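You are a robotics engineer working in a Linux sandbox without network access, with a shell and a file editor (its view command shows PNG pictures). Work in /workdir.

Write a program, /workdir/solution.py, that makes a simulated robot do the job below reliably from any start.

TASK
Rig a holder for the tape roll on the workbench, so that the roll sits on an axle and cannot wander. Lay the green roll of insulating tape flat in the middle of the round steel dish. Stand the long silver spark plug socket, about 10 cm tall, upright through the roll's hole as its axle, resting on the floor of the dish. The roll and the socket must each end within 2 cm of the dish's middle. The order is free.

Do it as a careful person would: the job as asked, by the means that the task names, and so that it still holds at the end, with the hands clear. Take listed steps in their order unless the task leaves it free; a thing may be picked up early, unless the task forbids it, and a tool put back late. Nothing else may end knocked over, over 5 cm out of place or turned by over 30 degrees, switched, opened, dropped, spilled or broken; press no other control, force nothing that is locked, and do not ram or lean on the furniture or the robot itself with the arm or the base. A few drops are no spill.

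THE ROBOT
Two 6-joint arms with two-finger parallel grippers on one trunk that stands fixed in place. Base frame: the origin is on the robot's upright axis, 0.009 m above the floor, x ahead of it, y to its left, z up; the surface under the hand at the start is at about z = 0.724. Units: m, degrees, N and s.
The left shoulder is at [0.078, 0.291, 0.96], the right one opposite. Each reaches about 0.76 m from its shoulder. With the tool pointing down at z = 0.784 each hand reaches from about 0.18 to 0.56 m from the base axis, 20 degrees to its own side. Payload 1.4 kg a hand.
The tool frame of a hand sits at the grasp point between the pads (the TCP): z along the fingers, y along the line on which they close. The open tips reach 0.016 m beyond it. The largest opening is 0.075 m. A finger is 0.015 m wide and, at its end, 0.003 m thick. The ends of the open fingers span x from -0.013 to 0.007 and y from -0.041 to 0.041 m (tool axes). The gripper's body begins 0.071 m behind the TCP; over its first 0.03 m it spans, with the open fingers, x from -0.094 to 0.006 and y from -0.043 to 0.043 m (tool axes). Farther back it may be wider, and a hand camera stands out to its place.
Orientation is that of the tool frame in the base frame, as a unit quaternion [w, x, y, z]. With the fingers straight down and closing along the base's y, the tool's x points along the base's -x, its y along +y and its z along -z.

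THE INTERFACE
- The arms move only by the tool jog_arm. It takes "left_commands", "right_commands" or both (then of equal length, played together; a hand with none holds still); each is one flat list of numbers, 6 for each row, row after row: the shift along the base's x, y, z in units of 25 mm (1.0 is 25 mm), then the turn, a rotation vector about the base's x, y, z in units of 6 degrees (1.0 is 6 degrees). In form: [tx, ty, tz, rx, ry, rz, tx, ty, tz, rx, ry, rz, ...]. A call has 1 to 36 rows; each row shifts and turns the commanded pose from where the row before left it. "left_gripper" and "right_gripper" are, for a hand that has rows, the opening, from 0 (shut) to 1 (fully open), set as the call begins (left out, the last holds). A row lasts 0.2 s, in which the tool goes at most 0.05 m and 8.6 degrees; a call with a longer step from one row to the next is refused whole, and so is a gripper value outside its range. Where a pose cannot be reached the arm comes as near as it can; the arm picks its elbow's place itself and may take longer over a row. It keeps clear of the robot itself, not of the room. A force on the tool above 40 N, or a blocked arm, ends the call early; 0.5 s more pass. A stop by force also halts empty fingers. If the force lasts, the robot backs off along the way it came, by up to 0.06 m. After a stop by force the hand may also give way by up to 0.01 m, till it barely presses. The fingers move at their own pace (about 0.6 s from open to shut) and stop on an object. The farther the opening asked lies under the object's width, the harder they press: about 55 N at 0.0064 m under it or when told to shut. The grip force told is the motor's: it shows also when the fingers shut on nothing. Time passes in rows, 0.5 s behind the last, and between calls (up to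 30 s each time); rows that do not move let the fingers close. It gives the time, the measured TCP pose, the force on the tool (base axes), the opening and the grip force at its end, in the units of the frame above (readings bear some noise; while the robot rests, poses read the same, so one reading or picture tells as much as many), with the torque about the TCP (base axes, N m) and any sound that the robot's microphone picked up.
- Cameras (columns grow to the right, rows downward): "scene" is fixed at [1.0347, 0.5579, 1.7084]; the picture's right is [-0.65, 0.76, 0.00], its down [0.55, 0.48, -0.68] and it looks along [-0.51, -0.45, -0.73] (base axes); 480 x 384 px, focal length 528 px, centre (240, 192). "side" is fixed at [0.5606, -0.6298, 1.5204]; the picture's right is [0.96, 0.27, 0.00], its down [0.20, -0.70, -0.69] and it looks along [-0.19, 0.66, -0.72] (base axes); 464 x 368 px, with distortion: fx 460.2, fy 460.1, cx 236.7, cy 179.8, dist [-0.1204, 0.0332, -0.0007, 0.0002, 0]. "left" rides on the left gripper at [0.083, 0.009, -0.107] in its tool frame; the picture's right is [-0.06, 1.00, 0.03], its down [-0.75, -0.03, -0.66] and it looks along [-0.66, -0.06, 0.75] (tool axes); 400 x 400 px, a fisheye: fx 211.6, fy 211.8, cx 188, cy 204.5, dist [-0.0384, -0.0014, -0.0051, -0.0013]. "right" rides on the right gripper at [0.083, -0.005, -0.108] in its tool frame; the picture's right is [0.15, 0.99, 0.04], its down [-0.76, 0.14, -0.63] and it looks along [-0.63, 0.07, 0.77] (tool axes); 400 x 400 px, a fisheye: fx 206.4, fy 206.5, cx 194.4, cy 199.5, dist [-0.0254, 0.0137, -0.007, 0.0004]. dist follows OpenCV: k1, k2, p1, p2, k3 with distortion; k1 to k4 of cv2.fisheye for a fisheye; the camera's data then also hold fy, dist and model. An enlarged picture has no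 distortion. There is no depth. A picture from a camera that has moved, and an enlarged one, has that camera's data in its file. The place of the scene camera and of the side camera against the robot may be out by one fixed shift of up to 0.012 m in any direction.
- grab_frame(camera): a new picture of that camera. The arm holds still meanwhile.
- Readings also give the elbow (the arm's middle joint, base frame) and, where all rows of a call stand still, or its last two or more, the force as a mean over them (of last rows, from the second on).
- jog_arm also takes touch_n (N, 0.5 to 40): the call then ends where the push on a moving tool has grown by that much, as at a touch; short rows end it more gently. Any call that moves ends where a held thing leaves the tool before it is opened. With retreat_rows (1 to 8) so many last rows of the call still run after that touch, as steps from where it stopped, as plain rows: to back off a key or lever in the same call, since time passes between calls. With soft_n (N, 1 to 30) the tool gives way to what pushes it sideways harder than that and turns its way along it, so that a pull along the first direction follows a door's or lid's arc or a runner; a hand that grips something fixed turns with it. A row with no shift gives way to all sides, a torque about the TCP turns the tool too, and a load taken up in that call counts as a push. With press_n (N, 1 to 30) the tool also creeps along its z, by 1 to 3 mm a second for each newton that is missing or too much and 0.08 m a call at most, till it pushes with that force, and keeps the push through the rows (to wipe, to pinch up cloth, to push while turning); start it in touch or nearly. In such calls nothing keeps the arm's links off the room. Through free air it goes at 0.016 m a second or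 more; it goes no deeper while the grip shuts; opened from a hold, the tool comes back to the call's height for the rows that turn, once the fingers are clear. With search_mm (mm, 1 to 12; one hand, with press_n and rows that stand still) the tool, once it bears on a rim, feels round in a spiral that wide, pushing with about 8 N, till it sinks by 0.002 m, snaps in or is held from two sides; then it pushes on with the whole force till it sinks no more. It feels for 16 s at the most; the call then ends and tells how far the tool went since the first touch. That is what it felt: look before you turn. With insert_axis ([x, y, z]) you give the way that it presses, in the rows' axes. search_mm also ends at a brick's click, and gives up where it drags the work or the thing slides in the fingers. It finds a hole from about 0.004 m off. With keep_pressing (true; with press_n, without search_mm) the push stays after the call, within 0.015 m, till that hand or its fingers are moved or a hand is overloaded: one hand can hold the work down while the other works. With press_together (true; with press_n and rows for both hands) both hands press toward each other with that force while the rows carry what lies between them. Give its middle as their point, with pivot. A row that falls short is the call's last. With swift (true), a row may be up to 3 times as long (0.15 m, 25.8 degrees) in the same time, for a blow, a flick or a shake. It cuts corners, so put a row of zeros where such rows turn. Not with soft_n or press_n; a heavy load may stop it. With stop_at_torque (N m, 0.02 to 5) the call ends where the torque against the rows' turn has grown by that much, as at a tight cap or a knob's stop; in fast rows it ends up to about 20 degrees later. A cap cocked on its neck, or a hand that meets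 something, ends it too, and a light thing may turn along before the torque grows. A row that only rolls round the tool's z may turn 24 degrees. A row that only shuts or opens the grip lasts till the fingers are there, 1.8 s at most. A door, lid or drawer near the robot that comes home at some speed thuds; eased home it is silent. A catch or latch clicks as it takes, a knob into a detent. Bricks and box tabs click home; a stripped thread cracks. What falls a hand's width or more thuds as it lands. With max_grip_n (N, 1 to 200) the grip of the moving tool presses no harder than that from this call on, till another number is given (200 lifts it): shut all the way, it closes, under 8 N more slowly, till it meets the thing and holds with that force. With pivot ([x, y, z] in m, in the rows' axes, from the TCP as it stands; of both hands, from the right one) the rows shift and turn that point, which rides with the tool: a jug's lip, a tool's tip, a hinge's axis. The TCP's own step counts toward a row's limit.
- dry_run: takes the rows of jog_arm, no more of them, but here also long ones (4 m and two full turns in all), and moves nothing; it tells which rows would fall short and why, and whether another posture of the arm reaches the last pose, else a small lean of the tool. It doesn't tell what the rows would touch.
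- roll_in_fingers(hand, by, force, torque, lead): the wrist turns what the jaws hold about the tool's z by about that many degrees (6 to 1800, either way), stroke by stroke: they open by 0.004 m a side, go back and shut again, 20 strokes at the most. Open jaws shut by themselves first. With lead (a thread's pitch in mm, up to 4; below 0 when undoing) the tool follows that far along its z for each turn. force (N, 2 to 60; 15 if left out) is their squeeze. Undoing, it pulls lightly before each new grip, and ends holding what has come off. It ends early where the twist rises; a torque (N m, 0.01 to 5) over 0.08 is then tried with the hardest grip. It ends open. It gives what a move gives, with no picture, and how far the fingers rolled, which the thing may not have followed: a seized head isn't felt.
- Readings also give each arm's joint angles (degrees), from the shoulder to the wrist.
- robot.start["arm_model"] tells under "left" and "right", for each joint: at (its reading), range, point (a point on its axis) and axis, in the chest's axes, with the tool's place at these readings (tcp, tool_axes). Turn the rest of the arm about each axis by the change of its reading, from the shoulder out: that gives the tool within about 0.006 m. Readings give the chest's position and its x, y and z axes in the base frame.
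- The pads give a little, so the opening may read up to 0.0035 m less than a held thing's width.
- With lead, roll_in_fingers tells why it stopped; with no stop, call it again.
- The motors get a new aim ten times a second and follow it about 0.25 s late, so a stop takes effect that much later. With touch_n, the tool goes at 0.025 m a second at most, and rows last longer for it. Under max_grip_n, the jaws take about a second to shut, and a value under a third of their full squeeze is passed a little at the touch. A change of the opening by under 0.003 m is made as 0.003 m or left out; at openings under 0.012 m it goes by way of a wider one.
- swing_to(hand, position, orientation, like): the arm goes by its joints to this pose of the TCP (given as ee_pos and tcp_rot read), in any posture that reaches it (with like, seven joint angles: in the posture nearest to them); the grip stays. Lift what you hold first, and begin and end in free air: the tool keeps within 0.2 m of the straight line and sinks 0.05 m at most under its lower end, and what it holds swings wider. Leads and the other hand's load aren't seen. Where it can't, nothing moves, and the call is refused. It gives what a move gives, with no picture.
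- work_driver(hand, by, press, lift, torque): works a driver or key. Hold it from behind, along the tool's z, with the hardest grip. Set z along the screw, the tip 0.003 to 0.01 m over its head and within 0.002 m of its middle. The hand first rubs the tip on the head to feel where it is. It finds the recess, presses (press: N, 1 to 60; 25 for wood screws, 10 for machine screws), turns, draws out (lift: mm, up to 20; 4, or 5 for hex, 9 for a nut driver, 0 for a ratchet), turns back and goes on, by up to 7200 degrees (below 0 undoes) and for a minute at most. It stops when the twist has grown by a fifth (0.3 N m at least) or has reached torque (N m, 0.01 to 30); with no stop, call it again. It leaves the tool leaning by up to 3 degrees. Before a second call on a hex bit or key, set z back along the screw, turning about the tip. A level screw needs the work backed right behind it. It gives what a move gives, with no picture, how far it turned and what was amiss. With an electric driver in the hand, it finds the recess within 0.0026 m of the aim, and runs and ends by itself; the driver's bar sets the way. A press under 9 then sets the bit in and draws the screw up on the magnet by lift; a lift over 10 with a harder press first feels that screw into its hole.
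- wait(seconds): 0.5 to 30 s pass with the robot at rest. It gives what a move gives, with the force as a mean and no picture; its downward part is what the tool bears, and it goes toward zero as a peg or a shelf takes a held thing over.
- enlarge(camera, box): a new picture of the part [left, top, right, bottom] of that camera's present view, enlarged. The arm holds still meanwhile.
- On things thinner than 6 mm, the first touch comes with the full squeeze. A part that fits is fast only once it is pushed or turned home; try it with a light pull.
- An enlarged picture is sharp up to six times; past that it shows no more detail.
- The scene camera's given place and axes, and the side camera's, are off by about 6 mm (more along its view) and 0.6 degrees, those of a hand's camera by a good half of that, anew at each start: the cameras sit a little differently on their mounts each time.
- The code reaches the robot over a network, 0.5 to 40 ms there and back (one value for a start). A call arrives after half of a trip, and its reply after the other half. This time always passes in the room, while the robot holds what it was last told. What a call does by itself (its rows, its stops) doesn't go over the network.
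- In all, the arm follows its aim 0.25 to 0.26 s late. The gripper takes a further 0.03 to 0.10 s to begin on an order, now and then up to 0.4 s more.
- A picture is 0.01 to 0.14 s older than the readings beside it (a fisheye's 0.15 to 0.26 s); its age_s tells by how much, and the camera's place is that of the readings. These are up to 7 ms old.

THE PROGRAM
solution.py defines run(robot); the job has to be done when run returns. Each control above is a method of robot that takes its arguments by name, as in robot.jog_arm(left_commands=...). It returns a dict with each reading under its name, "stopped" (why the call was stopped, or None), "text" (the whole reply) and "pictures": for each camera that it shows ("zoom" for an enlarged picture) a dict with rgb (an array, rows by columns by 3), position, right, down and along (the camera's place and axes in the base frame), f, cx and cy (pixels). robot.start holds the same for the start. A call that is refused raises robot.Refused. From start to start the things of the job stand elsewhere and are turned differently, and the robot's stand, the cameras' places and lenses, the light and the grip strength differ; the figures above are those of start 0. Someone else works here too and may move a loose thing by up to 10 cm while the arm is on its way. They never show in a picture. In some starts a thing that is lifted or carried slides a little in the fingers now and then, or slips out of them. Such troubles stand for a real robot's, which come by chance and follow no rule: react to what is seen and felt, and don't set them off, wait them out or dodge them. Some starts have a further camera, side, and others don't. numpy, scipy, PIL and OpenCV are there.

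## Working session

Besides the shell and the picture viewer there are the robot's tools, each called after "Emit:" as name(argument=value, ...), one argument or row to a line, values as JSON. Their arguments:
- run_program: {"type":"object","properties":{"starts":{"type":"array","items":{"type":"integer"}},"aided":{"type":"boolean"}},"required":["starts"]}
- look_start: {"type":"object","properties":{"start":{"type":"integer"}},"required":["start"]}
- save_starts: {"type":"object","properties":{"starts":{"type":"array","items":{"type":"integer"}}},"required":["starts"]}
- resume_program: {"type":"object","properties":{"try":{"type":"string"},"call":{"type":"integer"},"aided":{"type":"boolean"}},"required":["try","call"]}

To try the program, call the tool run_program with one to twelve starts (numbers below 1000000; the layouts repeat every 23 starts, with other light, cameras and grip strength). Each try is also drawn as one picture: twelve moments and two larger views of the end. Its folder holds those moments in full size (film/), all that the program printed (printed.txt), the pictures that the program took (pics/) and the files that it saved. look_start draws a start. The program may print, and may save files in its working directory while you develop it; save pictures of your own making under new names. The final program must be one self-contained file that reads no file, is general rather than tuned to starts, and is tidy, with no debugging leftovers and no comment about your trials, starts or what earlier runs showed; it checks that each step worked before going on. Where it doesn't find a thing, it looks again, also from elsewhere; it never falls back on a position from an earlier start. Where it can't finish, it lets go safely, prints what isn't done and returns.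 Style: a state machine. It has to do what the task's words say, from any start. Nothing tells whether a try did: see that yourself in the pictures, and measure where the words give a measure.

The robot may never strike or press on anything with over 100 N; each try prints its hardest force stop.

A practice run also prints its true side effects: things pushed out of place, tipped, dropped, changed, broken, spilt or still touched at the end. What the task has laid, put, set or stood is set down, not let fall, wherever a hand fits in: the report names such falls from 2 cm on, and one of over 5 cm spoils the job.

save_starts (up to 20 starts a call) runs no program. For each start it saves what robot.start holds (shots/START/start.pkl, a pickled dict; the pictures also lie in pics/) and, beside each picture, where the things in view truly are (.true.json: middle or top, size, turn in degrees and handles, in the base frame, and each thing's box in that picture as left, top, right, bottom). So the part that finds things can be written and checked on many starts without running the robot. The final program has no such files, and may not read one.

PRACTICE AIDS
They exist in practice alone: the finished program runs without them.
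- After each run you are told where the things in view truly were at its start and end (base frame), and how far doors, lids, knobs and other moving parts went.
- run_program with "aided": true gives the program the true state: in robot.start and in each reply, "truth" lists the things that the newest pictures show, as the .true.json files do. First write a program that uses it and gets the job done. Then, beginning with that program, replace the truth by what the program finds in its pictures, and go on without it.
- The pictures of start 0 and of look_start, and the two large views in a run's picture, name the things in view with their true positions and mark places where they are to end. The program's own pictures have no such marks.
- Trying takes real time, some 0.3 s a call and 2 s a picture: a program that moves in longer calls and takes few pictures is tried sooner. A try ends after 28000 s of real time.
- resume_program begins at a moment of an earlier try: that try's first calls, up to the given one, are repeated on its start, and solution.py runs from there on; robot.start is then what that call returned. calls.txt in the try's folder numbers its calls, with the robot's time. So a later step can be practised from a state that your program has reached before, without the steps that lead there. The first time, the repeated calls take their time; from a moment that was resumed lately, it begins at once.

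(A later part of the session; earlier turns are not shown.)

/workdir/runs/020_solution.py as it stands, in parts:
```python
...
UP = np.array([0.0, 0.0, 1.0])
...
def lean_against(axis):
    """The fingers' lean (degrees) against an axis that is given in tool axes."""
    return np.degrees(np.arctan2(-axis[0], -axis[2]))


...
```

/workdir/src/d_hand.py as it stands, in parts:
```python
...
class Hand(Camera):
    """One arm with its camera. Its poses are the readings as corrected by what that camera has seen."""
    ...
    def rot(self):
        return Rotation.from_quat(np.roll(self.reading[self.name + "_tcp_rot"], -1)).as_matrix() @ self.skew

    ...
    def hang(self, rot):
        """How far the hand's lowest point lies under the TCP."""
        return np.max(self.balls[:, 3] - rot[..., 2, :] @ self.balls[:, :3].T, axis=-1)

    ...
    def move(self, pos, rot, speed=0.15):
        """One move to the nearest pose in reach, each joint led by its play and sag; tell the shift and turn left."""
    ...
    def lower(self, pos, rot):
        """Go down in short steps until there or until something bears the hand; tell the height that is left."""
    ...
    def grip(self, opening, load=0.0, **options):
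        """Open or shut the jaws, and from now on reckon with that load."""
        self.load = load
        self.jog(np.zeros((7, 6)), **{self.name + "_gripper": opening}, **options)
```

Emit:
run_program(
  starts=[939136,385251,540640,983046,799162,43935,702081,375620,978451,78393,236657,170878],
  aided=false,
)

```text
start 939136: the program ran to its end; ended at 136 s after 175 calls; force stops 0; side effects: none; picture: runs/038_start939136/film.png
truly, at the start (base frame, m): insulating tape middle [0.474, -0.107, 0.733], turned 21.0 degrees; steel parts dish middle [0.619, 0.069, 0.744], turned 29.0 degrees; spark plug socket middle [0.344, -0.024, 0.77], turned -142.0 degrees; socket middle [0.399, -0.437, 0.737], turned -102.0 degrees; ratchet middle [0.262, -0.4, 0.739], turned -139.0 degrees; extension bar middle [0.317, -0.494, 0.733], turned -170.0 degrees; plastic tub middle [0.721, -0.174, 0.769], turned -112.0 degrees
truly, at the end (base frame, m): insulating tape middle [0.624, 0.069, 0.746], turned 38.0 degrees; steel parts dish middle [0.619, 0.069, 0.744], turned 29.0 degrees; spark plug socket middle [0.623, 0.07, 0.783], turned -78.0 degrees; extension bar middle [0.317, -0.494, 0.733], turned -170.0 degrees; ratchet middle [0.262, -0.4, 0.739], turned -139.0 degrees; socket middle [0.399, -0.437, 0.737], turned -102.0 degrees; new spark plug middle [0.185, -0.639, 0.735], turned -33.0 degrees; spark plug carton middle [0.19, -0.633, 0.732], turned -123.0 degrees; funnel middle [0.308, -0.717, 0.786], turned -117.0 degrees; wire brush middle [0.081, -0.614, 0.742], turned -135.0 degrees; spare jack stand release lever middle [0.217, -0.823, 0.892], turned to -0.0 degrees (shut 0.0, open 48.0); motor oil bottle middle [0.403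, -0.803, 0.831], turned -139.0 degrees; new air filter middle [0.145, -0.744, 0.733], turned -106.0 degrees; spare jack stand post middle [0.232, -0.86, 0.918], slid to -0.0 (shut 0.0, open 0.127); spare jack stand middle [0.233, -0.861, 0.842], turned -126.0 degrees
truly, parts that move: spare jack stand release lever turns from 0 (shut) to 48 (open) degrees: -0 at the start, -0 to -0 on the way, -0 at the end; spare jack stand post slides from 0 (shut) to 127 (open) mm: -0 at the start, -0 to -0 on the way, -0 at the end; red mower front right wheel turns from 0 (shut) to 360 (open) degrees: -0 at the start, -0 to -0 on the way, -0 at the end
PICK: the tape roll is not where it was
Done: the roll lies in the middle of the dish and the socket stands through it.

start 385251: the program ran to its end; ended at 140 s after 153 calls; force stops 0; side effects: none; picture: runs/038_start385251/film.png
truly, at the start (base frame, m): insulating tape middle [0.533, -0.176, 0.717], turned -145.0 degrees; steel parts dish middle [0.713, 0.066, 0.728], turned -94.0 degrees; spark plug socket middle [0.567, 0.029, 0.753], turned -10.0 degrees; new spark plug middle [0.283, -0.579, 0.72], turned -47.0 degrees; ratchet middle [0.355, -0.395, 0.724], turned -132.0 degrees; spark plug carton middle [0.289, -0.573, 0.717], turned -137.0 degrees; wire brush middle [0.163, -0.592, 0.729], turned -138.0 degrees; extension bar middle [0.428, -0.519, 0.717], turned -162.0 degrees; socket middle [0.453, -0.422, 0.722], turned -104.0 degrees; spare jack stand release lever middle [0.296, -0.813, 0.872], turned to -0.0 degrees (shut 0.0, open 48.0); funnel middle [0.377, -0.702, 0.766], turned -130.0 degrees; lid middle [0.505, -0.743, 0.91], turned -101.0 degrees; spare jack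 stand post middle [0.311, -0.849, 0.897], slid to -0.0 (shut 0.0, open 0.123); new air filter middle [0.222, -0.751, 0.718], turned -106.0 degrees; motor oil bottle middle [0.505, -0.743, 0.813], turned -101.0 degrees; spare jack stand middle [0.312, -0.85, 0.823], turned -125.0 degrees
truly, at the end (base frame, m): insulating tape middle [0.718, 0.067, 0.73], turned -144.0 degrees; steel parts dish middle [0.713, 0.066, 0.728], turned -94.0 degrees; spark plug socket middle [0.715, 0.069, 0.766], turned 4.0 degrees; ratchet middle [0.355, -0.395, 0.724], turned -132.0 degrees; new spark plug middle [0.283, -0.579, 0.72], turned -47.0 degrees; spark plug carton middle [0.289, -0.573, 0.717], turned -137.0 degrees; wire brush middle [0.163, -0.592, 0.729], turned -138.0 degrees; socket middle [0.453, -0.422, 0.722], turned -104.0 degrees; extension bar middle [0.428, -0.519, 0.717], turned -162.0 degrees; funnel middle [0.377, -0.702, 0.766], turned -130.0 degrees; spare jack stand release lever middle [0.296, -0.813, 0.872], turned to -0.0 degrees (shut 0.0, open 48.0); lid middle [0.505, -0.743, 0.91], turned -101.0 degrees; new air filter middle [0.222, -0.751, 0.718], turned -106.0 degrees; spare jack stand post middle [0.311, -0.849, 0.897], slid to -0.0 (shut 0.0, open 0.123); motor oil bottle middle [0.505, -0.743, 0.813], turned -101.0 degrees; spare jack stand middle [0.312, -0.85, 0.823], turned -125.0 degrees
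truly, parts that move: spare jack stand release lever turns from 0 (shut) to 48 (open) degrees: -0 at the start, -0 to -0 on the way, -0 at the end; spare jack stand post slides from 0 (shut) to 123 (open) mm: -0 at the start, -0 to -0 on the way, -0 at the end; red mower front right wheel turns from 0 (shut) to 360 (open) degrees: -0 at the start, -0 to -0 on the way, -0 at the end
Done: the roll lies in the middle of the dish and the socket stands through it.

start 540640: the program ran to its end; ended at 1447 s after 1499 calls; force stops 1, the hardest at 41 N; side effects: socket tipped; socket on the floor; plug carton broken; plug carton was pushed out of place; new plug was pushed out of place; socket was dropped, not set down; picture: runs/038_start540640/film.png
truly, at the start (base frame, m): insulating tape middle [0.378, -0.043, 0.743], turned 126.0 degrees; steel parts dish middle [0.665, 0.316, 0.754], turned 61.0 degrees; spark plug socket middle [0.475, 0.215, 0.78], turned -84.0 degrees; ratchet middle [0.306, -0.31, 0.75], turned -97.0 degrees; extension bar middle [0.392, -0.378, 0.743], turned -117.0 degrees; new spark plug middle [0.28, -0.544, 0.746], turned 10.0 degrees; funnel middle [0.434, -0.526, 0.796], turned -95.0 degrees; spark plug carton middle [0.278, -0.536, 0.743], turned -80.0 degrees; socket middle [0.459, -0.28, 0.747], turned -123.0 degrees; wire brush middle [0.172, -0.539, 0.753], turned -124.0 degrees; new air filter middle [0.228, -0.608, 0.743], turned -134.0 degrees; spare jack stand release lever middle [0.318, -0.701, 0.904], turned to -0.0 degrees (shut 0.0, open 48.0); lid middle [0.502, -0.638, 0.943], turned -136.0 degrees; motor oil bottle middle [0.502, -0.638, 0.842], turned -136.0 degrees; spare jack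 stand post middle [0.336, -0.736, 0.929], slid to -0.0 (shut 0.0, open 0.128); spare jack stand middle [0.337, -0.737, 0.853], turned -120.0 degrees
truly, at the end (base frame, m): insulating tape middle [0.668, 0.313, 0.757], turned -174.0 degrees; steel parts dish middle [0.665, 0.316, 0.754], turned 61.0 degrees; spark plug socket middle [0.356, 0.365, 0.008], turned 96.0 degrees; ratchet middle [0.306, -0.31, 0.75], turned -97.0 degrees; extension bar middle [0.392, -0.378, 0.743], turned -117.0 degrees; funnel middle [0.434, -0.526, 0.796], turned -95.0 degrees; socket middle [0.459, -0.28, 0.747], turned -123.0 degrees; lid middle [0.502, -0.638, 0.943], turned -136.0 degrees; spare jack stand release lever middle [0.318, -0.701, 0.904], turned to -0.0 degrees (shut 0.0, open 48.0); motor oil bottle middle [0.502, -0.638, 0.842], turned -136.0 degrees; wire brush middle [0.17, -0.538, 0.753], turned -117.0 degrees; spare jack stand post middle [0.336, -0.736, 0.929], slid to -0.0 (shut 0.0, open 0.128); new air filter middle [0.181, -0.623, 0.743], turned -113.0 degrees; spare jack stand middle [0.337, -0.737, 0.853], turned -120.0 degrees; new spark plug middle [0.382, -0.062, 0.742], turned -33.0 degrees
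truly, parts that move: spare jack stand release lever turns from 0 (shut) to 48 (open) degrees: -0 at the start, -0 to -0 on the way, -0 at the end; spare jack stand post slides from 0 (shut) to 128 (open) mm: -0 at the start, -0 to -0 on the way, -0 at the end
PICK: the tape roll is not where it was
PICK: stopped in row 5 (left hand): the held thing left the tool; the commanded pose is now the measured one
PICK: the hand's camera does not find the socket
PICK: the socket is not in the fingers
PICK: stopped in row 1 (right hand): the force on the tool passed its limit at 41 N (the readings are from after the stop); the commanded pose is now the measured one
PICK: the socket is not in the fingers
PICK: the socket is not in the fingers
Not found: socket
Not done: the socket is not stood through it there

start 983046: the program ran to its end; ended at 93 s after 119 calls; force stops 0; side effects: none; picture: runs/038_start983046/film.png
truly, at the start (base frame, m): insulating tape middle [0.556, -0.096, 0.788], turned 155.0 degrees; steel parts dish middle [0.613, 0.173, 0.8], turned -61.0 degrees; spark plug socket middle [0.478, 0.038, 0.828], turned 19.0 degrees; extension bar middle [0.297, -0.473, 0.787], turned -132.0 degrees; ratchet middle [0.237, -0.363, 0.796], turned -121.0 degrees; socket middle [0.38, -0.375, 0.792], turned -127.0 degrees; funnel middle [0.347, -0.645, 0.841], turned -117.0 degrees; new spark plug middle [0.152, -0.604, 0.791], turned -25.0 degrees; spark plug carton middle [0.155, -0.596, 0.788], turned -115.0 degrees; lid middle [0.457, -0.727, 1.001], turned -108.0 degrees; motor oil bottle middle [0.457, -0.727, 0.893], turned -108.0 degrees; new air filter middle [0.125, -0.696, 0.788], turned -137.0 degrees; wire brush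 middle [0.068, -0.619, 0.799], turned -127.0 degrees; spare jack stand post middle [0.234, -0.837, 0.986], slid to -0.0 (shut 0.0, open 0.137); spare jack stand middle [0.235, -0.838, 0.905], turned -123.0 degrees
truly, at the end (base frame, m): insulating tape middle [0.615, 0.17, 0.802], turned 175.0 degrees; steel parts dish middle [0.613, 0.173, 0.8], turned -61.0 degrees; spark plug socket middle [0.616, 0.17, 0.842], turned 49.0 degrees; extension bar middle [0.297, -0.473, 0.787], turned -132.0 degrees; ratchet middle [0.237, -0.363, 0.796], turned -121.0 degrees; funnel middle [0.347, -0.645, 0.841], turned -117.0 degrees; socket middle [0.38, -0.375, 0.792], turned -127.0 degrees; new spark plug middle [0.152, -0.604, 0.791], turned -25.0 degrees; spark plug carton middle [0.155, -0.596, 0.788], turned -115.0 degrees; lid middle [0.457, -0.727, 1.001], turned -108.0 degrees; spare jack stand release lever middle [0.216, -0.798, 0.959], turned to -0.0 degrees (shut 0.0, open 48.0); motor oil bottle middle [0.457, -0.727, 0.893], turned -108.0 degrees; new air filter middle [0.125, -0.696, 0.788], turned -137.0 degrees; spare jack stand post middle [0.234, -0.837, 0.986], slid to -0.0 (shut 0.0, open 0.137); wire brush middle [0.068, -0.619, 0.799], turned -127.0 degrees; spare jack stand middle [0.235, -0.838, 0.905], turned -123.0 degrees
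truly, parts that move: spare jack stand post slides from 0 (shut) to 137 (open) mm: -0 at the start, -0 to -0 on the way, -0 at the end; spare jack stand release lever turns from 0 (shut) to 48 (open) degrees: -0 at the start, -0 to -0 on the way, -0 at the end
Done: the roll lies in the middle of the dish and the socket stands through it.

start 799162: the program ran to its end; ended at 103 s after 116 calls; force stops 0; side effects: none; picture: runs/038_start799162/film.png
truly, at the start (base frame, m): insulating tape middle [0.536, -0.149, 0.813], turned 122.0 degrees; steel parts dish middle [0.456, 0.184, 0.825], turned -171.0 degrees; spark plug socket middle [0.517, -0.036, 0.854], turned 37.0 degrees; ratchet middle [0.581, -0.536, 0.82], turned -95.0 degrees; socket middle [0.705, -0.407, 0.818], turned -134.0 degrees; extension bar middle [0.704, -0.561, 0.813], turned -82.0 degrees
truly, at the end (base frame, m): insulating tape middle [0.458, 0.186, 0.828], turned 149.0 degrees; steel parts dish middle [0.456, 0.184, 0.825], turned -171.0 degrees; spark plug socket middle [0.46, 0.184, 0.869], turned 47.0 degrees; ratchet middle [0.581, -0.536, 0.82], turned -95.0 degrees
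Done: the roll lies in the middle of the dish and the socket stands through it.

start 43935: the program ran to its end; ended at 87 s after 112 calls; force stops 0; side effects: none; picture: runs/038_start43935/film.png
truly, at the start (base frame, m): insulating tape middle [0.37, -0.039, 0.79], turned 84.0 degrees; steel parts dish middle [0.57, 0.074, 0.802], turned -131.0 degrees; spark plug socket middle [0.428, 0.064, 0.83], turned 107.0 degrees; extension bar middle [0.285, -0.445, 0.79], turned -137.0 degrees; ratchet middle [0.285, -0.349, 0.798], turned -153.0 degrees; socket middle [0.41, -0.368, 0.795], turned -101.0 degrees; new spark plug middle [0.183, -0.572, 0.793], turned -81.0 degrees; spark plug carton middle [0.192, -0.57, 0.789], turned -171.0 degrees; funnel middle [0.288, -0.685, 0.847], turned -98.0 degrees; wire brush middle [0.093, -0.548, 0.802], turned -142.0 degrees; lid middle [0.416, -0.778, 1.004], turned 160.0 degrees; new air filter middle [0.078, -0.66, 0.791], turned -138.0 degrees; spare jack stand post middle [0.233, -0.823, 0.99], slid to -0.0 (shut 0.0, open 0.137); motor oil bottle middle [0.416, -0.778, 0.896], turned 160.0 degrees; spare jack stand middle [0.234, -0.824, 0.908], turned -126.0 degrees
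truly, at the end (base frame, m): insulating tape middle [0.574, 0.074, 0.805], turned 76.0 degrees; steel parts dish middle [0.57, 0.075, 0.802], turned -131.0 degrees; spark plug socket middle [0.578, 0.072, 0.845], turned 114.0 degrees; extension bar middle [0.285, -0.445, 0.79], turned -137.0 degrees; ratchet middle [0.285, -0.349, 0.798], turned -153.0 degrees; new spark plug middle [0.183, -0.572, 0.793], turned -81.0 degrees; spark plug carton middle [0.192, -0.57, 0.789], turned -171.0 degrees; socket middle [0.41, -0.368, 0.795], turned -101.0 degrees; funnel middle [0.288, -0.685, 0.847], turned -98.0 degrees; wire brush middle [0.093, -0.548, 0.802], turned -142.0 degrees; spare jack stand release lever middle [0.218, -0.783, 0.962], turned to -0.0 degrees (shut 0.0, open 48.0); lid middle [0.416, -0.778, 1.004], turned 160.0 degrees; spare jack stand post middle [0.233, -0.823, 0.99], slid to -0.0 (shut 0.0, open 0.137); new air filter middle [0.078, -0.66, 0.791], turned -138.0 degrees; motor oil bottle middle [0.416, -0.778, 0.896], turned 160.0 degrees; spare jack stand middle [0.234, -0.824, 0.908], turned -126.0 degrees
truly, parts that move: spare jack stand post slides from 0 (shut) to 137 (open) mm: -0 at the start, -0 to -0 on the way, -0 at the end; spare jack stand release lever turns from 0 (shut) to 48 (open) degrees: -0 at the start, -0 to -0 on the way, -0 at the end
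Done: the roll lies in the middle of the dish and the socket stands through it.

start 702081: the program ran to its end; ended at 134 s after 150 calls; force stops 0; side effects: none; picture: runs/038_start702081/film.png
truly, at the start (base frame, m): insulating tape middle [0.46, -0.049, 0.812], turned 61.0 degrees; steel parts dish middle [0.661, -0.013, 0.824], turned -80.0 degrees; spark plug socket middle [0.431, 0.038, 0.853], turned 148.0 degrees; ratchet middle [0.569, -0.532, 0.82], turned -108.0 degrees; socket middle [0.673, -0.455, 0.817], turned -129.0 degrees; plastic tub middle [0.769, -0.251, 0.849], turned -53.0 degrees; extension bar middle [0.683, -0.581, 0.812], turned -113.0 degrees
truly, at the end (base frame, m): insulating tape middle [0.664, -0.013, 0.827], turned 9.0 degrees; steel parts dish middle [0.661, -0.013, 0.824], turned -80.0 degrees; spark plug socket middle [0.665, -0.012, 0.868], turned 144.0 degrees; ratchet middle [0.569, -0.532, 0.82], turned -108.0 degrees; socket middle [0.673, -0.455, 0.817], turned -129.0 degrees
truly, parts that move: jack stand release lever turns from 0 (shut) to 48 (open) degrees: -0 at the start, -0 to -0 on the way, -0 at the end; jack stand post slides from 0 (shut) to 140 (open) mm: 27.6 at the start, 27.6 to 27.6 on the way, 27.6 at the end
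PICK: stopped in row 8 (right hand): the held thing left the tool; the commanded pose is now the measured one
Done: the roll lies in the middle of the dish and the socket stands through it.

start 375620: the program ran to its end; ended at 104 s after 124 calls; force stops 0; side effects: none; picture: runs/038_start375620/film.png
truly, at the start (base frame, m): insulating tape middle [0.426, -0.753, 0.794], turned 139.0 degrees; steel parts dish middle [0.634, -0.351, 0.806], turned 138.0 degrees; spark plug socket middle [0.335, -0.578, 0.834], turned 117.0 degrees
truly, at the end (base frame, m): insulating tape middle [0.637, -0.35, 0.808], turned -170.0 degrees; steel parts dish middle [0.634, -0.351, 0.806], turned 138.0 degrees; spark plug socket middle [0.635, -0.353, 0.849], turned 176.0 degrees
truly, parts that move: jack stand release lever turns from 0 (shut) to 48 (open) degrees: -0 at the start, -0 to -0 on the way, -0 at the end
Done: the roll lies in the middle of the dish and the socket stands through it.

start 978451: the program ran to its end; ended at 85 s after 111 calls; force stops 0; side effects: none; picture: runs/038_start978451/film.png
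truly, at the start (base frame, m): insulating tape middle [0.503, 0.251, 0.802], turned -163.0 degrees; steel parts dish middle [0.519, 0.466, 0.814], turned 100.0 degrees; spark plug socket middle [0.402, 0.373, 0.842], turned 38.0 degrees; new spark plug middle [0.528, -0.343, 0.805], turned -36.0 degrees; spark plug carton middle [0.533, -0.336, 0.802], turned -126.0 degrees; wire brush middle [0.493, -0.412, 0.811], turned -86.0 degrees; ratchet middle [0.468, -0.086, 0.809], turned -98.0 degrees; new air filter middle [0.588, -0.432, 0.802], turned -96.0 degrees; extension bar middle [0.573, -0.136, 0.801], turned -76.0 degrees; funnel middle [0.691, -0.254, 0.86], turned -116.0 degrees; socket middle [0.557, -0.013, 0.806], turned -50.0 degrees; spare jack stand release lever middle [0.726, -0.451, 0.976], turned to -0.0 degrees (shut 0.0, open 48.0); spare jack stand middle [0.767, -0.469, 0.921], turned -82.0 degrees; spare jack stand post middle [0.765, -0.469, 1.004], slid to -0.0 (shut 0.0, open 0.139)
truly, at the end (base frame, m): insulating tape middle [0.52, 0.467, 0.816], turned -151.0 degrees; steel parts dish middle [0.519, 0.466, 0.814], turned 100.0 degrees; spark plug socket middle [0.519, 0.466, 0.857], turned 40.0 degrees; wire brush middle [0.493, -0.412, 0.811], turned -86.0 degrees; new spark plug middle [0.528, -0.343, 0.805], turned -36.0 degrees; spark plug carton middle [0.533, -0.336, 0.802], turned -126.0 degrees; new air filter middle [0.588, -0.432, 0.802], turned -96.0 degrees
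truly, parts that move: spare jack stand release lever turns from 0 (shut) to 48 (open) degrees: -0 at the start, -0 to -0 on the way, -0 at the end; spare jack stand post slides from 0 (shut) to 139 (open) mm: -0 at the start, -0 to -0 on the way, -0 at the end
Done: the roll lies in the middle of the dish and the socket stands through it.

start 78393: the program ran to its end; ended at 2083 s after 1973 calls; force stops 1, the hardest at 47 N; side effects: socket tipped; socket on the floor; oil was pushed out of place; stand2 was pushed out of place; socket was dropped, not set down; picture: runs/038_start78393/film.png
truly, at the start (base frame, m): insulating tape middle [0.391, -0.116, 0.788], turned 135.0 degrees; steel parts dish middle [0.686, 0.07, 0.8], turned 177.0 degrees; spark plug socket middle [0.475, 0.048, 0.828], turned -102.0 degrees; socket middle [0.397, -0.469, 0.793], turned -176.0 degrees; ratchet middle [0.314, -0.452, 0.794], turned -92.0 degrees
truly, at the end (base frame, m): insulating tape middle [0.692, 0.073, 0.802], turned 177.0 degrees; steel parts dish middle [0.686, 0.07, 0.8], turned 177.0 degrees; spark plug socket middle [0.207, 0.355, 0.009], turned -135.0 degrees; ratchet middle [0.314, -0.452, 0.794], turned -92.0 degrees; socket middle [0.397, -0.469, 0.793], turned -176.0 degrees; extension bar middle [0.222, -0.599, 0.788], turned 176.0 degrees; new spark plug middle [0.151, -0.677, 0.791], turned -84.0 degrees; spark plug carton middle [0.159, -0.676, 0.787], turned -174.0 degrees; funnel middle [0.253, -0.784, 0.84], turned -97.0 degrees; motor oil bottle middle [0.454, -0.802, 0.893], turned 135.0 degrees; wire brush middle [0.048, -0.69, 0.798], turned -135.0 degrees; new air filter middle [0.093, -0.773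, 0.788], turned -145.0 degrees
truly, parts that move: spare jack stand release lever turns from 0 (shut) to 48 (open) degrees: -0 at the start, -0 to -0 on the way, -0 at the end; spare jack stand post slides from 0 (shut) to 136 (open) mm: -0 at the start, -0 to -0 on the way, -0 at the end
PICK: stopped in row 5 (left hand): the held thing left the tool; the commanded pose is now the measured one
PICK: the right arm has stopped short
PICK: stopped in row 17 (right hand): the force on the tool passed its limit at 47 N (the readings are from after the stop); the commanded pose is now the measured one
PICK: the hand's camera does not find the socket
PICK: the socket is not in the fingers
PICK: the socket is not in the fingers
PICK: the socket is not in the fingers
PICK: the socket is not in the fingers
PICK: the socket is not in the fingers
PICK: the hand's camera does not find the socket
PICK: the socket is not in the fingers
PICK: the socket is not in the fingers
PICK: the socket is not in the fingers
PICK: the socket is not in the fingers
Not found: socket
Not done: the socket is not stood through it there

start 236657: the program ran to its end; ended at 100 s after 114 calls; force stops 0; side effects: none; picture: runs/038_start236657/film.png
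truly, at the start (base frame, m): insulating tape middle [0.703, -0.047, 0.807], turned 46.0 degrees; steel parts dish middle [0.564, 0.153, 0.819], turned 9.0 degrees; spark plug socket middle [0.412, 0.109, 0.848], turned -66.0 degrees; ratchet middle [0.629, -0.376, 0.813], turned -37.0 degrees; socket middle [0.732, -0.272, 0.812], turned -140.0 degrees; extension bar middle [0.761, -0.409, 0.807], turned -108.0 degrees
truly, at the end (base frame, m): insulating tape middle [0.565, 0.155, 0.822], turned 63.0 degrees; steel parts dish middle [0.564, 0.153, 0.819], turned 9.0 degrees; spark plug socket middle [0.568, 0.153, 0.863], turned -61.0 degrees
Done: the roll lies in the middle of the dish and the socket stands through it.

start 170878: the program ran to its end; ended at 96 s after 106 calls; force stops 0; side effects: none; picture: runs/038_start170878/film.png
truly, at the start (base frame, m): insulating tape middle [0.283, 0.191, 0.719], turned -9.0 degrees; steel parts dish middle [0.528, 0.531, 0.729], turned -175.0 degrees; spark plug socket middle [0.254, 0.347, 0.755], turned -11.0 degrees; ratchet middle [0.369, -0.061, 0.726], turned -116.0 degrees; socket middle [0.485, 0.035, 0.723], turned -150.0 degrees; extension bar middle [0.5, -0.098, 0.718], turned -85.0 degrees; new spark plug middle [0.472, -0.273, 0.721], turned -5.0 degrees; spark plug carton middle [0.473, -0.265, 0.718], turned -95.0 degrees; funnel middle [0.601, -0.155, 0.765], turned -112.0 degrees
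truly, at the end (base frame, m): insulating tape middle [0.528, 0.534, 0.732], turned 77.0 degrees; steel parts dish middle [0.528, 0.531, 0.729], turned -175.0 degrees; spark plug socket middle [0.532, 0.534, 0.768], turned -98.0 degrees; wire brush middle [0.38, -0.367, 0.728], turned -67.0 degrees; sponge middle [0.51, -0.705, 0.914]; new air filter middle [0.502, -0.38, 0.719], turned -121.0 degrees; spare jack stand release lever middle [0.614, -0.378, 0.874], turned to -0.0 degrees (shut 0.0, open 48.0); new spark plug middle [0.472, -0.273, 0.721], turned -5.0 degrees; spark plug carton middle [0.473, -0.265, 0.718], turned -95.0 degrees; spare jack stand post middle [0.648, -0.397, 0.9], slid to -0.0 (shut 0.0, open 0.125); spare jack stand middle [0.649, -0.396, 0.825], turned -85.0 degrees; socket middle [0.485, 0.035, 0.723], turned -150.0 degrees
truly, parts that move: spare jack stand release lever turns from 0 (shut) to 48 (open) degrees: -0 at the start, -0 to -0 on the way, -0 at the end; spare jack stand post slides from 0 (shut) to 125 (open) mm: -0 at the start, -0 to -0 on the way, -0 at the end; jack stand release lever turns from 0 (shut) to 48 (open) degrees: -0 at the start, -0 to -0 on the way, -0 at the end; jack stand post slides from 0 (shut) to 125 (open) mm: 24.5 at the start, 24.5 to 24.5 on the way, 24.5 at the end
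Done: the roll lies in the middle of the dish and the socket stands through it.
```

```bash
cd /workdir && md5sum solution.py dev/final_v2.py; for r in 038_start540640 038_start78393; do echo $r; grep -n -i "left the\|stop" runs/$r/calls.txt | head -5; ls runs/$r/pics | wc -l; ls runs/$r/film | tr '\n' ' '; echo; done; sed -n 60,135p runs/038_start78393/calls.txt | awk '{printf "%s:%s:%s ",$1,$2,substr($4,1,4)}'; echo; ls runs/038_start78393/pics | grep png | sed -n 25,75p | tr '\n' ' '
```

```text
b71fd7cf8a756e3d80c926a237372922  solution.py
b71fd7cf8a756e3d80c926a237372922  dev/final_v2.py
038_start540640
2590
00_0s.png 01_319s.png 02_714s.png 03_837s.png 04_1012s.png 05_1105s.png 06_1198s.png 07_1241s.png 08_1285s.png 09_1331s.png 10_1406s.png 11_1447s.png 
038_start78393
3338
00_0s.png 01_1102s.png 02_1469s.png 03_1576s.png 04_1657s.png 05_1785s.png 06_1825s.png 07_1909s.png 08_1950s.png 09_1994s.png 10_2051s.png 11_2083s.png 
60:52.6:enla 61:52.9:enla 62:53.2:grab 63:55.4:jog_ 64:56.4:wait 65:56.5:grab 66:56.9:enla 67:58.0:enla 68:60.4:jog_ 69:60.5:enla 70:60.8:enla 71:61.7:jog_ 72:62.8:wait 73:62.8:enla 74:64.2:jog_ 75:65.0:jog_ 76:65.8:jog_ 77:66.6:jog_ 78:67.4:jog_ 79:68.1:jog_ 80:68.9:jog_ 81:71.2:jog_ 82:73.2:jog_ 83:75.6:jog_ 84:79.2:jog_ 85:79.2:enla 86:79.4:enla 87:79.7:enla 88:80.0:enla 89:80.3:grab 90:80.4:enla 91:80.7:enla 92:81.0:enla 93:81.3:grab 94:81.5:enla 95:81.8:enla 96:82.0:enla 97:82.3:grab 98:82.6:enla 99:84.5:enla 100:85.8:enla 101:86.2:grab 102:86.5:enla 103:87.8:enla 104:89.6:enla 105:90.5:grab 106:91.1:enla 107:91.4:enla 108:91.6:enla 109:91.9:grab 110:92.5:enla 111:92.7:enla 112:93.0:enla 113:93.3:grab 114:94.2:enla 115:95.2:enla 116:96.6:enla 117:97.1:grab 118:98.0:enla 119:99.3:enla 120:100.8:enla 121:106.5:jog_ 122:106.5:enla 123:106.8:enla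 124:108.1:wait 125:108.1:enla 126:108.4:grab 127:108.5:enla 128:108.8:enla 129:109.1:enla 130:109.4:grab 131:109.5:enla 132:109.8:enla 133:110.1:enla 134:110.3:grab 135:111.4:enla 
044_left.png 045_zoom.png 046_zoom.png 047_zoom.png 048_zoom.png 053_zoom.png 067_zoom.png 068_zoom.png 069_zoom.png 070_scene.png 073_left.png 074_zoom.png 075_zoom.png 078_zoom.png 079_zoom.png 082_zoom.png 097_zoom.png 098_zoom.png 099_zoom.png 1000_zoom.png 1001_side.png 1002_zoom.png 1003_zoom.png 1004_zoom.png 1005_scene.png 1006_zoom.png 1007_zoom.png 1008_zoom.png 1009_side.png 100_zoom.png 1010_zoom.png 1011_zoom.png 1012_zoom.png 1014_zoom.png 1015_zoom.png 1017_zoom.png 1018_scene.png 1019_side.png 101_scene.png 1020_zoom.png 1021_zoom.png 1022_zoom.png 1023_left.png 1024_zoom.png 1025_zoom.png 1026_zoom.png 1027_scene.png 1028_side.png 1029_zoom.png 102_zoom.png 1030_zoom.png 
```

View /workdir/runs/038_start540640/film.png

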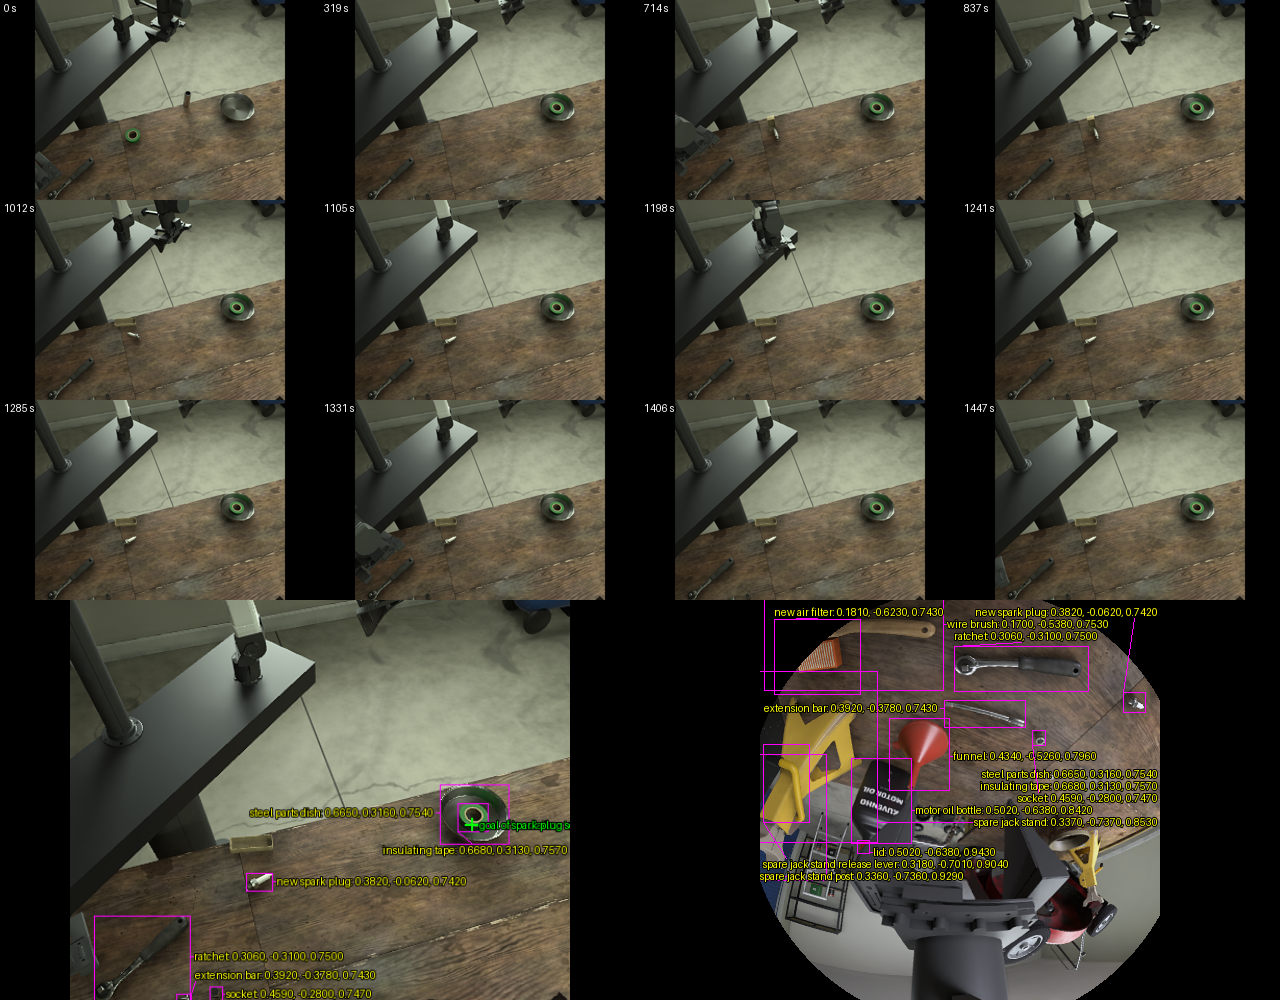

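```bash
cd /workdir && sed -n 85,115p runs/038_start540640/calls.txt | awk '{printf "%s:%s:%s ",$1,$2,substr($4,1,4)}'; cat > solution.py <<'E'
def run(robot):
    s=robot.start
    print(s.get('stopped'), s['left_ee_pos'], s['left_opening'], s['left_tcp_rot'])
    for i in range(5):
        r=robot.grab_frame(camera='side' if i%2 else 'scene')
        print([(t['centre'],t.get('tilt')) for t in r['truth'] if 'plug socket' in t['name']])
        if i==0: robot.grab_frame(camera='left')
        w=robot.wait(seconds=0.5); print(w['clock'],w['left_ee_pos'],w['left_opening'])
E
```

```text
85:69.2:enla 86:70.2:enla 87:71.8:jog_ 88:71.9:enla 89:72.1:enla 90:73.0:jog_ 91:74.0:wait 92:74.0:enla 93:75.2:jog_ 94:76.0:jog_ 95:76.7:jog_ 96:77.5:jog_ 97:78.2:jog_ 98:78.9:jog_ 99:79.7:jog_ 100:82.0:jog_ 101:83.8:jog_ 102:86.3:jog_ 103:89.3:jog_ 104:89.3:enla 105:89.6:enla 106:89.8:enla 107:90.1:enla 108:90.4:grab 109:90.5:enla 110:90.7:enla 111:91.0:enla 112:91.3:grab 113:91.4:enla 114:91.6:enla 115:91.9:enla 
```

Emit:
resume_program(
  try="038_start78393",
  call=82,
  aided=true,
)

```text
start 78393: the program ran to its end; ended at 79 s after 11 calls; force stops 0; side effects: socket tipped; socket on the floor; socket was dropped, not set down; picture: runs/039_start78393/film.png
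truly, at the start (base frame, m): insulating tape middle [0.391, -0.116, 0.788], turned 135.0 degrees; steel parts dish middle [0.686, 0.07, 0.8], turned 177.0 degrees; spark plug socket middle [0.475, 0.048, 0.828], turned -102.0 degrees; socket middle [0.397, -0.469, 0.793], turned -176.0 degrees; ratchet middle [0.314, -0.452, 0.794], turned -92.0 degrees
truly, at the end (base frame, m): insulating tape middle [0.692, 0.073, 0.802], turned 177.0 degrees; steel parts dish middle [0.686, 0.07, 0.8], turned 177.0 degrees; spark plug socket middle [0.207, 0.355, 0.009], turned -135.0 degrees; ratchet middle [0.314, -0.452, 0.794], turned -92.0 degrees; socket middle [0.397, -0.469, 0.793], turned -176.0 degrees; extension bar middle [0.222, -0.599, 0.788], turned 176.0 degrees; new spark plug middle [0.151, -0.677, 0.791], turned -84.0 degrees; spark plug carton middle [0.159, -0.676, 0.787], turned -174.0 degrees; funnel middle [0.253, -0.784, 0.84], turned -97.0 degrees; lid middle [0.372, -0.857, 1.0], turned -147.0 degrees; wire brush middle [0.048, -0.69, 0.798], turned -135.0 degrees; motor oil bottle middle [0.372, -0.857, 0.893], turned -147.0 degrees; new air filter middle [0.093, -0.773, 0.788], turned -145.0 degrees; spare jack stand release lever middle [0.168, -0.887, 0.958], turned to -0.0 degrees (shut 0.0, open 48.0)
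truly, parts that move: spare jack stand release lever turns from 0 (shut) to 48 (open) degrees: -0 at the start, -0 to -0 on the way, -0 at the end
stopped in row 5 (left hand): the held thing left the tool; the commanded pose is now the measured one [0.474, 0.0411, 0.9833] 0.0 [0.497, 0.222, 0.823, -0.161]
[([0.327, 0.196, 0.064], 66)]
74.4 [0.474, 0.0411, 0.9833] 0.0
[([0.207, 0.355, 0.009], 90)]
75.5 [0.474, 0.0411, 0.9833] 0.0
[([0.207, 0.355, 0.009], 90)]
76.6 [0.474, 0.0411, 0.9833] 0.0
[([0.207, 0.355, 0.009], 90)]
77.7 [0.474, 0.0411, 0.9833] 0.0
[([0.207, 0.355, 0.009], 90)]
78.7 [0.474, 0.0411, 0.9833] 0.0
```

```bash
cd /workdir && cat > dev/exp_grip.py <<'E'

def run(robot):
    np.set_printoptions(precision=3,suppress=True)
    class R:
        start=dict(robot.start,pictures={c:robot.grab_frame(camera=c)['pictures'][c] for c in('left','right')})
        def __getattr__(s,n): return getattr(robot,n)
    def truth():
        return [(t['centre'],t.get('tilt')) for c in('scene',) for t in robot.grab_frame(camera=c)['truth'] if 'plug socket' in t['name']]
    name=min(('left','right'),key=lambda n:robot.start[n+'_ee_pos'][2]); h=Hand(R(),name)
    t=truth(); print(name,'lean',round(lean_against(h.rot[2])),h.pos,t)
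    if DEEPER: h.lower(h.pos-DEEPER*UP,h.rot)
    h.grip(0.0,1.8,max_grip_n=FORCE); print('F',FORCE,h.opening,h.reading[name+'_finger_force'])
    try: h.move(h.pos+(0.067+DEEPER+h.hang(h.rot))*UP,h.rot,0.1)
    except Trouble as e: print(str(e)[:60])
    print(h.pos,h.opening,truth()); h.reading=robot.wait(seconds=2); print(h.opening,truth())
E
cat > dev/exp.sh <<'E'
cd /workdir; cat src/[a-y]_*.py dev/exp_grip.py > solution.py; echo "FORCE=$1; DEEPER=${2:-0}" >> solution.py
E
sh dev/exp.sh 15
```

```text
(no output)
```

Emit:
resume_program(
  try="038_start78393",
  call=80,
  aided=true,
)

```text
start 78393: the program ran to its end; ended at 80 s after 8 calls; force stops 0; side effects: socket tipped; socket on the floor; socket was dropped, not set down; picture: runs/040_start78393/film.png
truly, at the start (base frame, m): insulating tape middle [0.391, -0.116, 0.788], turned 135.0 degrees; steel parts dish middle [0.686, 0.07, 0.8], turned 177.0 degrees; spark plug socket middle [0.475, 0.048, 0.828], turned -102.0 degrees; socket middle [0.397, -0.469, 0.793], turned -176.0 degrees; ratchet middle [0.314, -0.452, 0.794], turned -92.0 degrees
truly, at the end (base frame, m): insulating tape middle [0.692, 0.073, 0.802], turned 177.0 degrees; steel parts dish middle [0.686, 0.07, 0.8], turned 177.0 degrees; spark plug socket middle [0.357, 0.557, 0.009], turned -24.0 degrees; ratchet middle [0.314, -0.452, 0.794], turned -92.0 degrees; socket middle [0.397, -0.469, 0.793], turned -176.0 degrees; extension bar middle [0.222, -0.599, 0.788], turned 176.0 degrees; new spark plug middle [0.151, -0.677, 0.791], turned -84.0 degrees; spark plug carton middle [0.159, -0.676, 0.787], turned -174.0 degrees; funnel middle [0.253, -0.784, 0.84], turned -97.0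 degrees; lid middle [0.372, -0.857, 1.0], turned -147.0 degrees; wire brush middle [0.048, -0.69, 0.798], turned -135.0 degrees; motor oil bottle middle [0.372, -0.857, 0.893], turned -147.0 degrees; new air filter middle [0.093, -0.773, 0.788], turned -145.0 degrees; spare jack stand release lever middle [0.168, -0.887, 0.958], turned to -0.0 degrees (shut 0.0, open 48.0)
truly, parts that move: spare jack stand release lever turns from 0 (shut) to 48 (open) degrees: -0 at the start, -0 to -0 on the way, -0 at the end
left lean 60 [0.467 0.044 0.871] [([0.475, 0.048, 0.828], 0)]
F 15 0.0256 13.6
stopped in row 6 (left hand): the held thing left the tool; 
[0.472 0.042 0.987] 0.0058 [([0.306, 0.357, 0.082], 107)]
0.0 [([0.357, 0.557, 0.009], 90)]
```

Emit:
resume_program(
  try="034_start7",
  call=70,
  aided=true,
)

```text
start 7: the program ran to its end; ended at 73 s after 8 calls; force stops 0; side effects: socket tipped; socket was dropped, not set down; picture: runs/041_start7/film.png
truly, at the start (base frame, m): insulating tape middle [0.426, -0.753, 0.794], turned 139.0 degrees; steel parts dish middle [0.634, -0.35, 0.806], turned 138.0 degrees; spark plug socket middle [0.335, -0.578, 0.834], turned 117.0 degrees
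truly, at the end (base frame, m): insulating tape middle [0.639, -0.349, 0.808], turned -175.0 degrees; steel parts dish middle [0.634, -0.35, 0.806], turned 138.0 degrees; spark plug socket middle [0.28, -0.541, 0.797], turned -111.0 degrees; plastic tub middle [0.483, -0.878, 0.829], turned -121.0 degrees; socket middle [0.305, -0.957, 0.798], turned -100.0 degrees
truly, parts that move: jack stand release lever turns from 0 (shut) to 48 (open) degrees: -0 at the start, -0 to -0 on the way, -0 at the end
right lean 42 [ 0.333 -0.575  0.862] [([0.335, -0.578, 0.834], 0)]
F 15 0.0289 10.4
stopped in row 5 (right hand): the held thing left the tool;
[ 0.337 -0.578  0.948] 0.0122 [([0.28, -0.541, 0.797], 90)]
0.0007 [([0.28, -0.541, 0.797], 90)]
```

Emit:
resume_program(
  try="038_start540640",
  call=99,
  aided=true,
)

```text
start 540640: the program ran to its end; ended at 90 s after 8 calls; force stops 0; side effects: socket tipped; socket on the floor; socket was dropped, not set down; picture: runs/042_start540640/film.png
truly, at the start (base frame, m): insulating tape middle [0.378, -0.043, 0.743], turned 126.0 degrees; steel parts dish middle [0.665, 0.316, 0.754], turned 61.0 degrees; spark plug socket middle [0.475, 0.215, 0.78], turned -84.0 degrees; ratchet middle [0.306, -0.31, 0.75], turned -97.0 degrees; extension bar middle [0.392, -0.378, 0.743], turned -117.0 degrees; new spark plug middle [0.28, -0.544, 0.746], turned 10.0 degrees; funnel middle [0.434, -0.526, 0.796], turned -95.0 degrees; spark plug carton middle [0.278, -0.536, 0.743], turned -80.0 degrees; socket middle [0.459, -0.28, 0.747], turned -123.0 degrees; wire brush middle [0.172, -0.539, 0.753], turned -124.0 degrees; new air filter middle [0.228, -0.608, 0.743], turned -134.0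 degrees; spare jack stand release lever middle [0.318, -0.701, 0.904], turned to -0.0 degrees (shut 0.0, open 48.0); lid middle [0.502, -0.638, 0.943], turned -136.0 degrees; motor oil bottle middle [0.502, -0.638, 0.842], turned -136.0 degrees; spare jack stand post middle [0.336, -0.736, 0.929], slid to -0.0 (shut 0.0, open 0.128); spare jack stand middle [0.337, -0.737, 0.853], turned -120.0 degrees
truly, at the end (base frame, m): insulating tape middle [0.668, 0.313, 0.757], turned -174.0 degrees; steel parts dish middle [0.665, 0.316, 0.754], turned 61.0 degrees; spark plug socket middle [0.046, 0.789, 0.007], turned -114.0 degrees; spare jack stand release lever middle [0.318, -0.701, 0.904], turned to -0.0 degrees (shut 0.0, open 48.0); new spark plug middle [0.28, -0.544, 0.746], turned 10.0 degrees; spark plug carton middle [0.278, -0.536, 0.743], turned -80.0 degrees; spare jack stand post middle [0.336, -0.736, 0.929], slid to -0.0 (shut 0.0, open 0.128); wire brush middle [0.172, -0.539, 0.753], turned -124.0 degrees; funnel middle [0.434, -0.526, 0.796], turned -95.0 degrees; new air filter middle [0.228, -0.608, 0.743], turned -134.0 degrees; ratchet middle [0.306, -0.31, 0.75], turned -97.0 degrees; lid middle [0.502, -0.638, 0.943], turned -136.0 degrees; spare jack stand middle [0.337, -0.737, 0.853], turned -120.0 degrees; extension bar middle [0.392, -0.378, 0.743], turned -117.0 degrees; motor oil bottle middle [0.502, -0.638, 0.842], turned -136.0 degrees; socket middle [0.459, -0.28, 0.747], turned -123.0 degrees
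truly, parts that move: spare jack stand release lever turns from 0 (shut) to 48 (open) degrees: -0 at the start, -0 to -0 on the way, -0 at the end; spare jack stand post slides from 0 (shut) to 128 (open) mm: -0 at the start, -0 to -0 on the way, -0 at the end
left lean 42 [0.477 0.218 0.793] [([0.475, 0.215, 0.78], 0)]
F 15 0.0265 12.5
stopped in row 5 (left hand): the held thing left the tool; 
[0.483 0.218 0.88 ] 0.0067 [([0.033, 0.686, 0.024], 92)]
0.0004 [([0.046, 0.789, 0.007], 90)]
```

```bash
cd /workdir && sh dev/exp.sh 200 0.018
```

```text
(no output)
```

Emit:
resume_program(
  try="038_start78393",
  call=80,
  aided=true,
)

```text
start 78393: the program ran to its end; ended at 78 s after 10 calls; force stops 0; side effects: socket is still touched; picture: runs/043_start78393/film.png
truly, at the start (base frame, m): insulating tape middle [0.391, -0.116, 0.788], turned 135.0 degrees; steel parts dish middle [0.686, 0.07, 0.8], turned 177.0 degrees; spark plug socket middle [0.475, 0.048, 0.828], turned -102.0 degrees; socket middle [0.397, -0.469, 0.793], turned -176.0 degrees; ratchet middle [0.314, -0.452, 0.794], turned -92.0 degrees
truly, at the end (base frame, m): insulating tape middle [0.692, 0.073, 0.802], turned 177.0 degrees; steel parts dish middle [0.686, 0.07, 0.8], turned 177.0 degrees; spark plug socket middle [0.473, 0.05, 0.952], turned -92.0 degrees; ratchet middle [0.314, -0.452, 0.794], turned -92.0 degrees; socket middle [0.397, -0.469, 0.793], turned -176.0 degrees; extension bar middle [0.222, -0.599, 0.788], turned 176.0 degrees; new spark plug middle [0.151, -0.677, 0.791], turned -84.0 degrees; spark plug carton middle [0.159, -0.676, 0.787], turned -174.0 degrees; funnel middle [0.253, -0.784, 0.84], turned -97.0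 degrees; lid middle [0.372, -0.857, 1.0], turned -147.0 degrees; wire brush middle [0.048, -0.69, 0.798], turned -135.0 degrees; motor oil bottle middle [0.372, -0.857, 0.893], turned -147.0 degrees; new air filter middle [0.093, -0.773, 0.788], turned -145.0 degrees; spare jack stand release lever middle [0.168, -0.887, 0.958], turned to -0.0 degrees (shut 0.0, open 48.0)
truly, parts that move: spare jack stand release lever turns from 0 (shut) to 48 (open) degrees: -0 at the start, -0 to -0 on the way, -0 at the end
left lean 60 [0.467 0.044 0.871] [([0.475, 0.048, 0.828], 0)]
F 200 0.0256 49.6
[0.466 0.045 0.973] 0.0256 [([0.472, 0.05, 0.95], 0)]
0.0256 [([0.473, 0.05, 0.952], 0)]
```

Emit:
resume_program(
  try="034_start7",
  call=70,
  aided=true,
)

```text
start 7: the program ran to its end; ended at 71 s after 10 calls; force stops 0; side effects: socket is still touched; picture: runs/044_start7/film.png
truly, at the start (base frame, m): insulating tape middle [0.426, -0.753, 0.794], turned 139.0 degrees; steel parts dish middle [0.634, -0.35, 0.806], turned 138.0 degrees; spark plug socket middle [0.335, -0.578, 0.834], turned 117.0 degrees
truly, at the end (base frame, m): insulating tape middle [0.639, -0.349, 0.808], turned -175.0 degrees; steel parts dish middle [0.634, -0.35, 0.806], turned 138.0 degrees; spark plug socket middle [0.334, -0.577, 0.931], turned 117.0 degrees; plastic tub middle [0.483, -0.878, 0.829], turned -121.0 degrees; socket middle [0.305, -0.957, 0.798], turned -100.0 degrees
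right lean 42 [ 0.333 -0.575  0.862] [([0.335, -0.578, 0.834], 0)]
F 200 0.0286 56.0
[ 0.332 -0.574  0.939] 0.0286 [([0.334, -0.577, 0.931], 0)]
0.0286 [([0.334, -0.577, 0.931], 0)]
```

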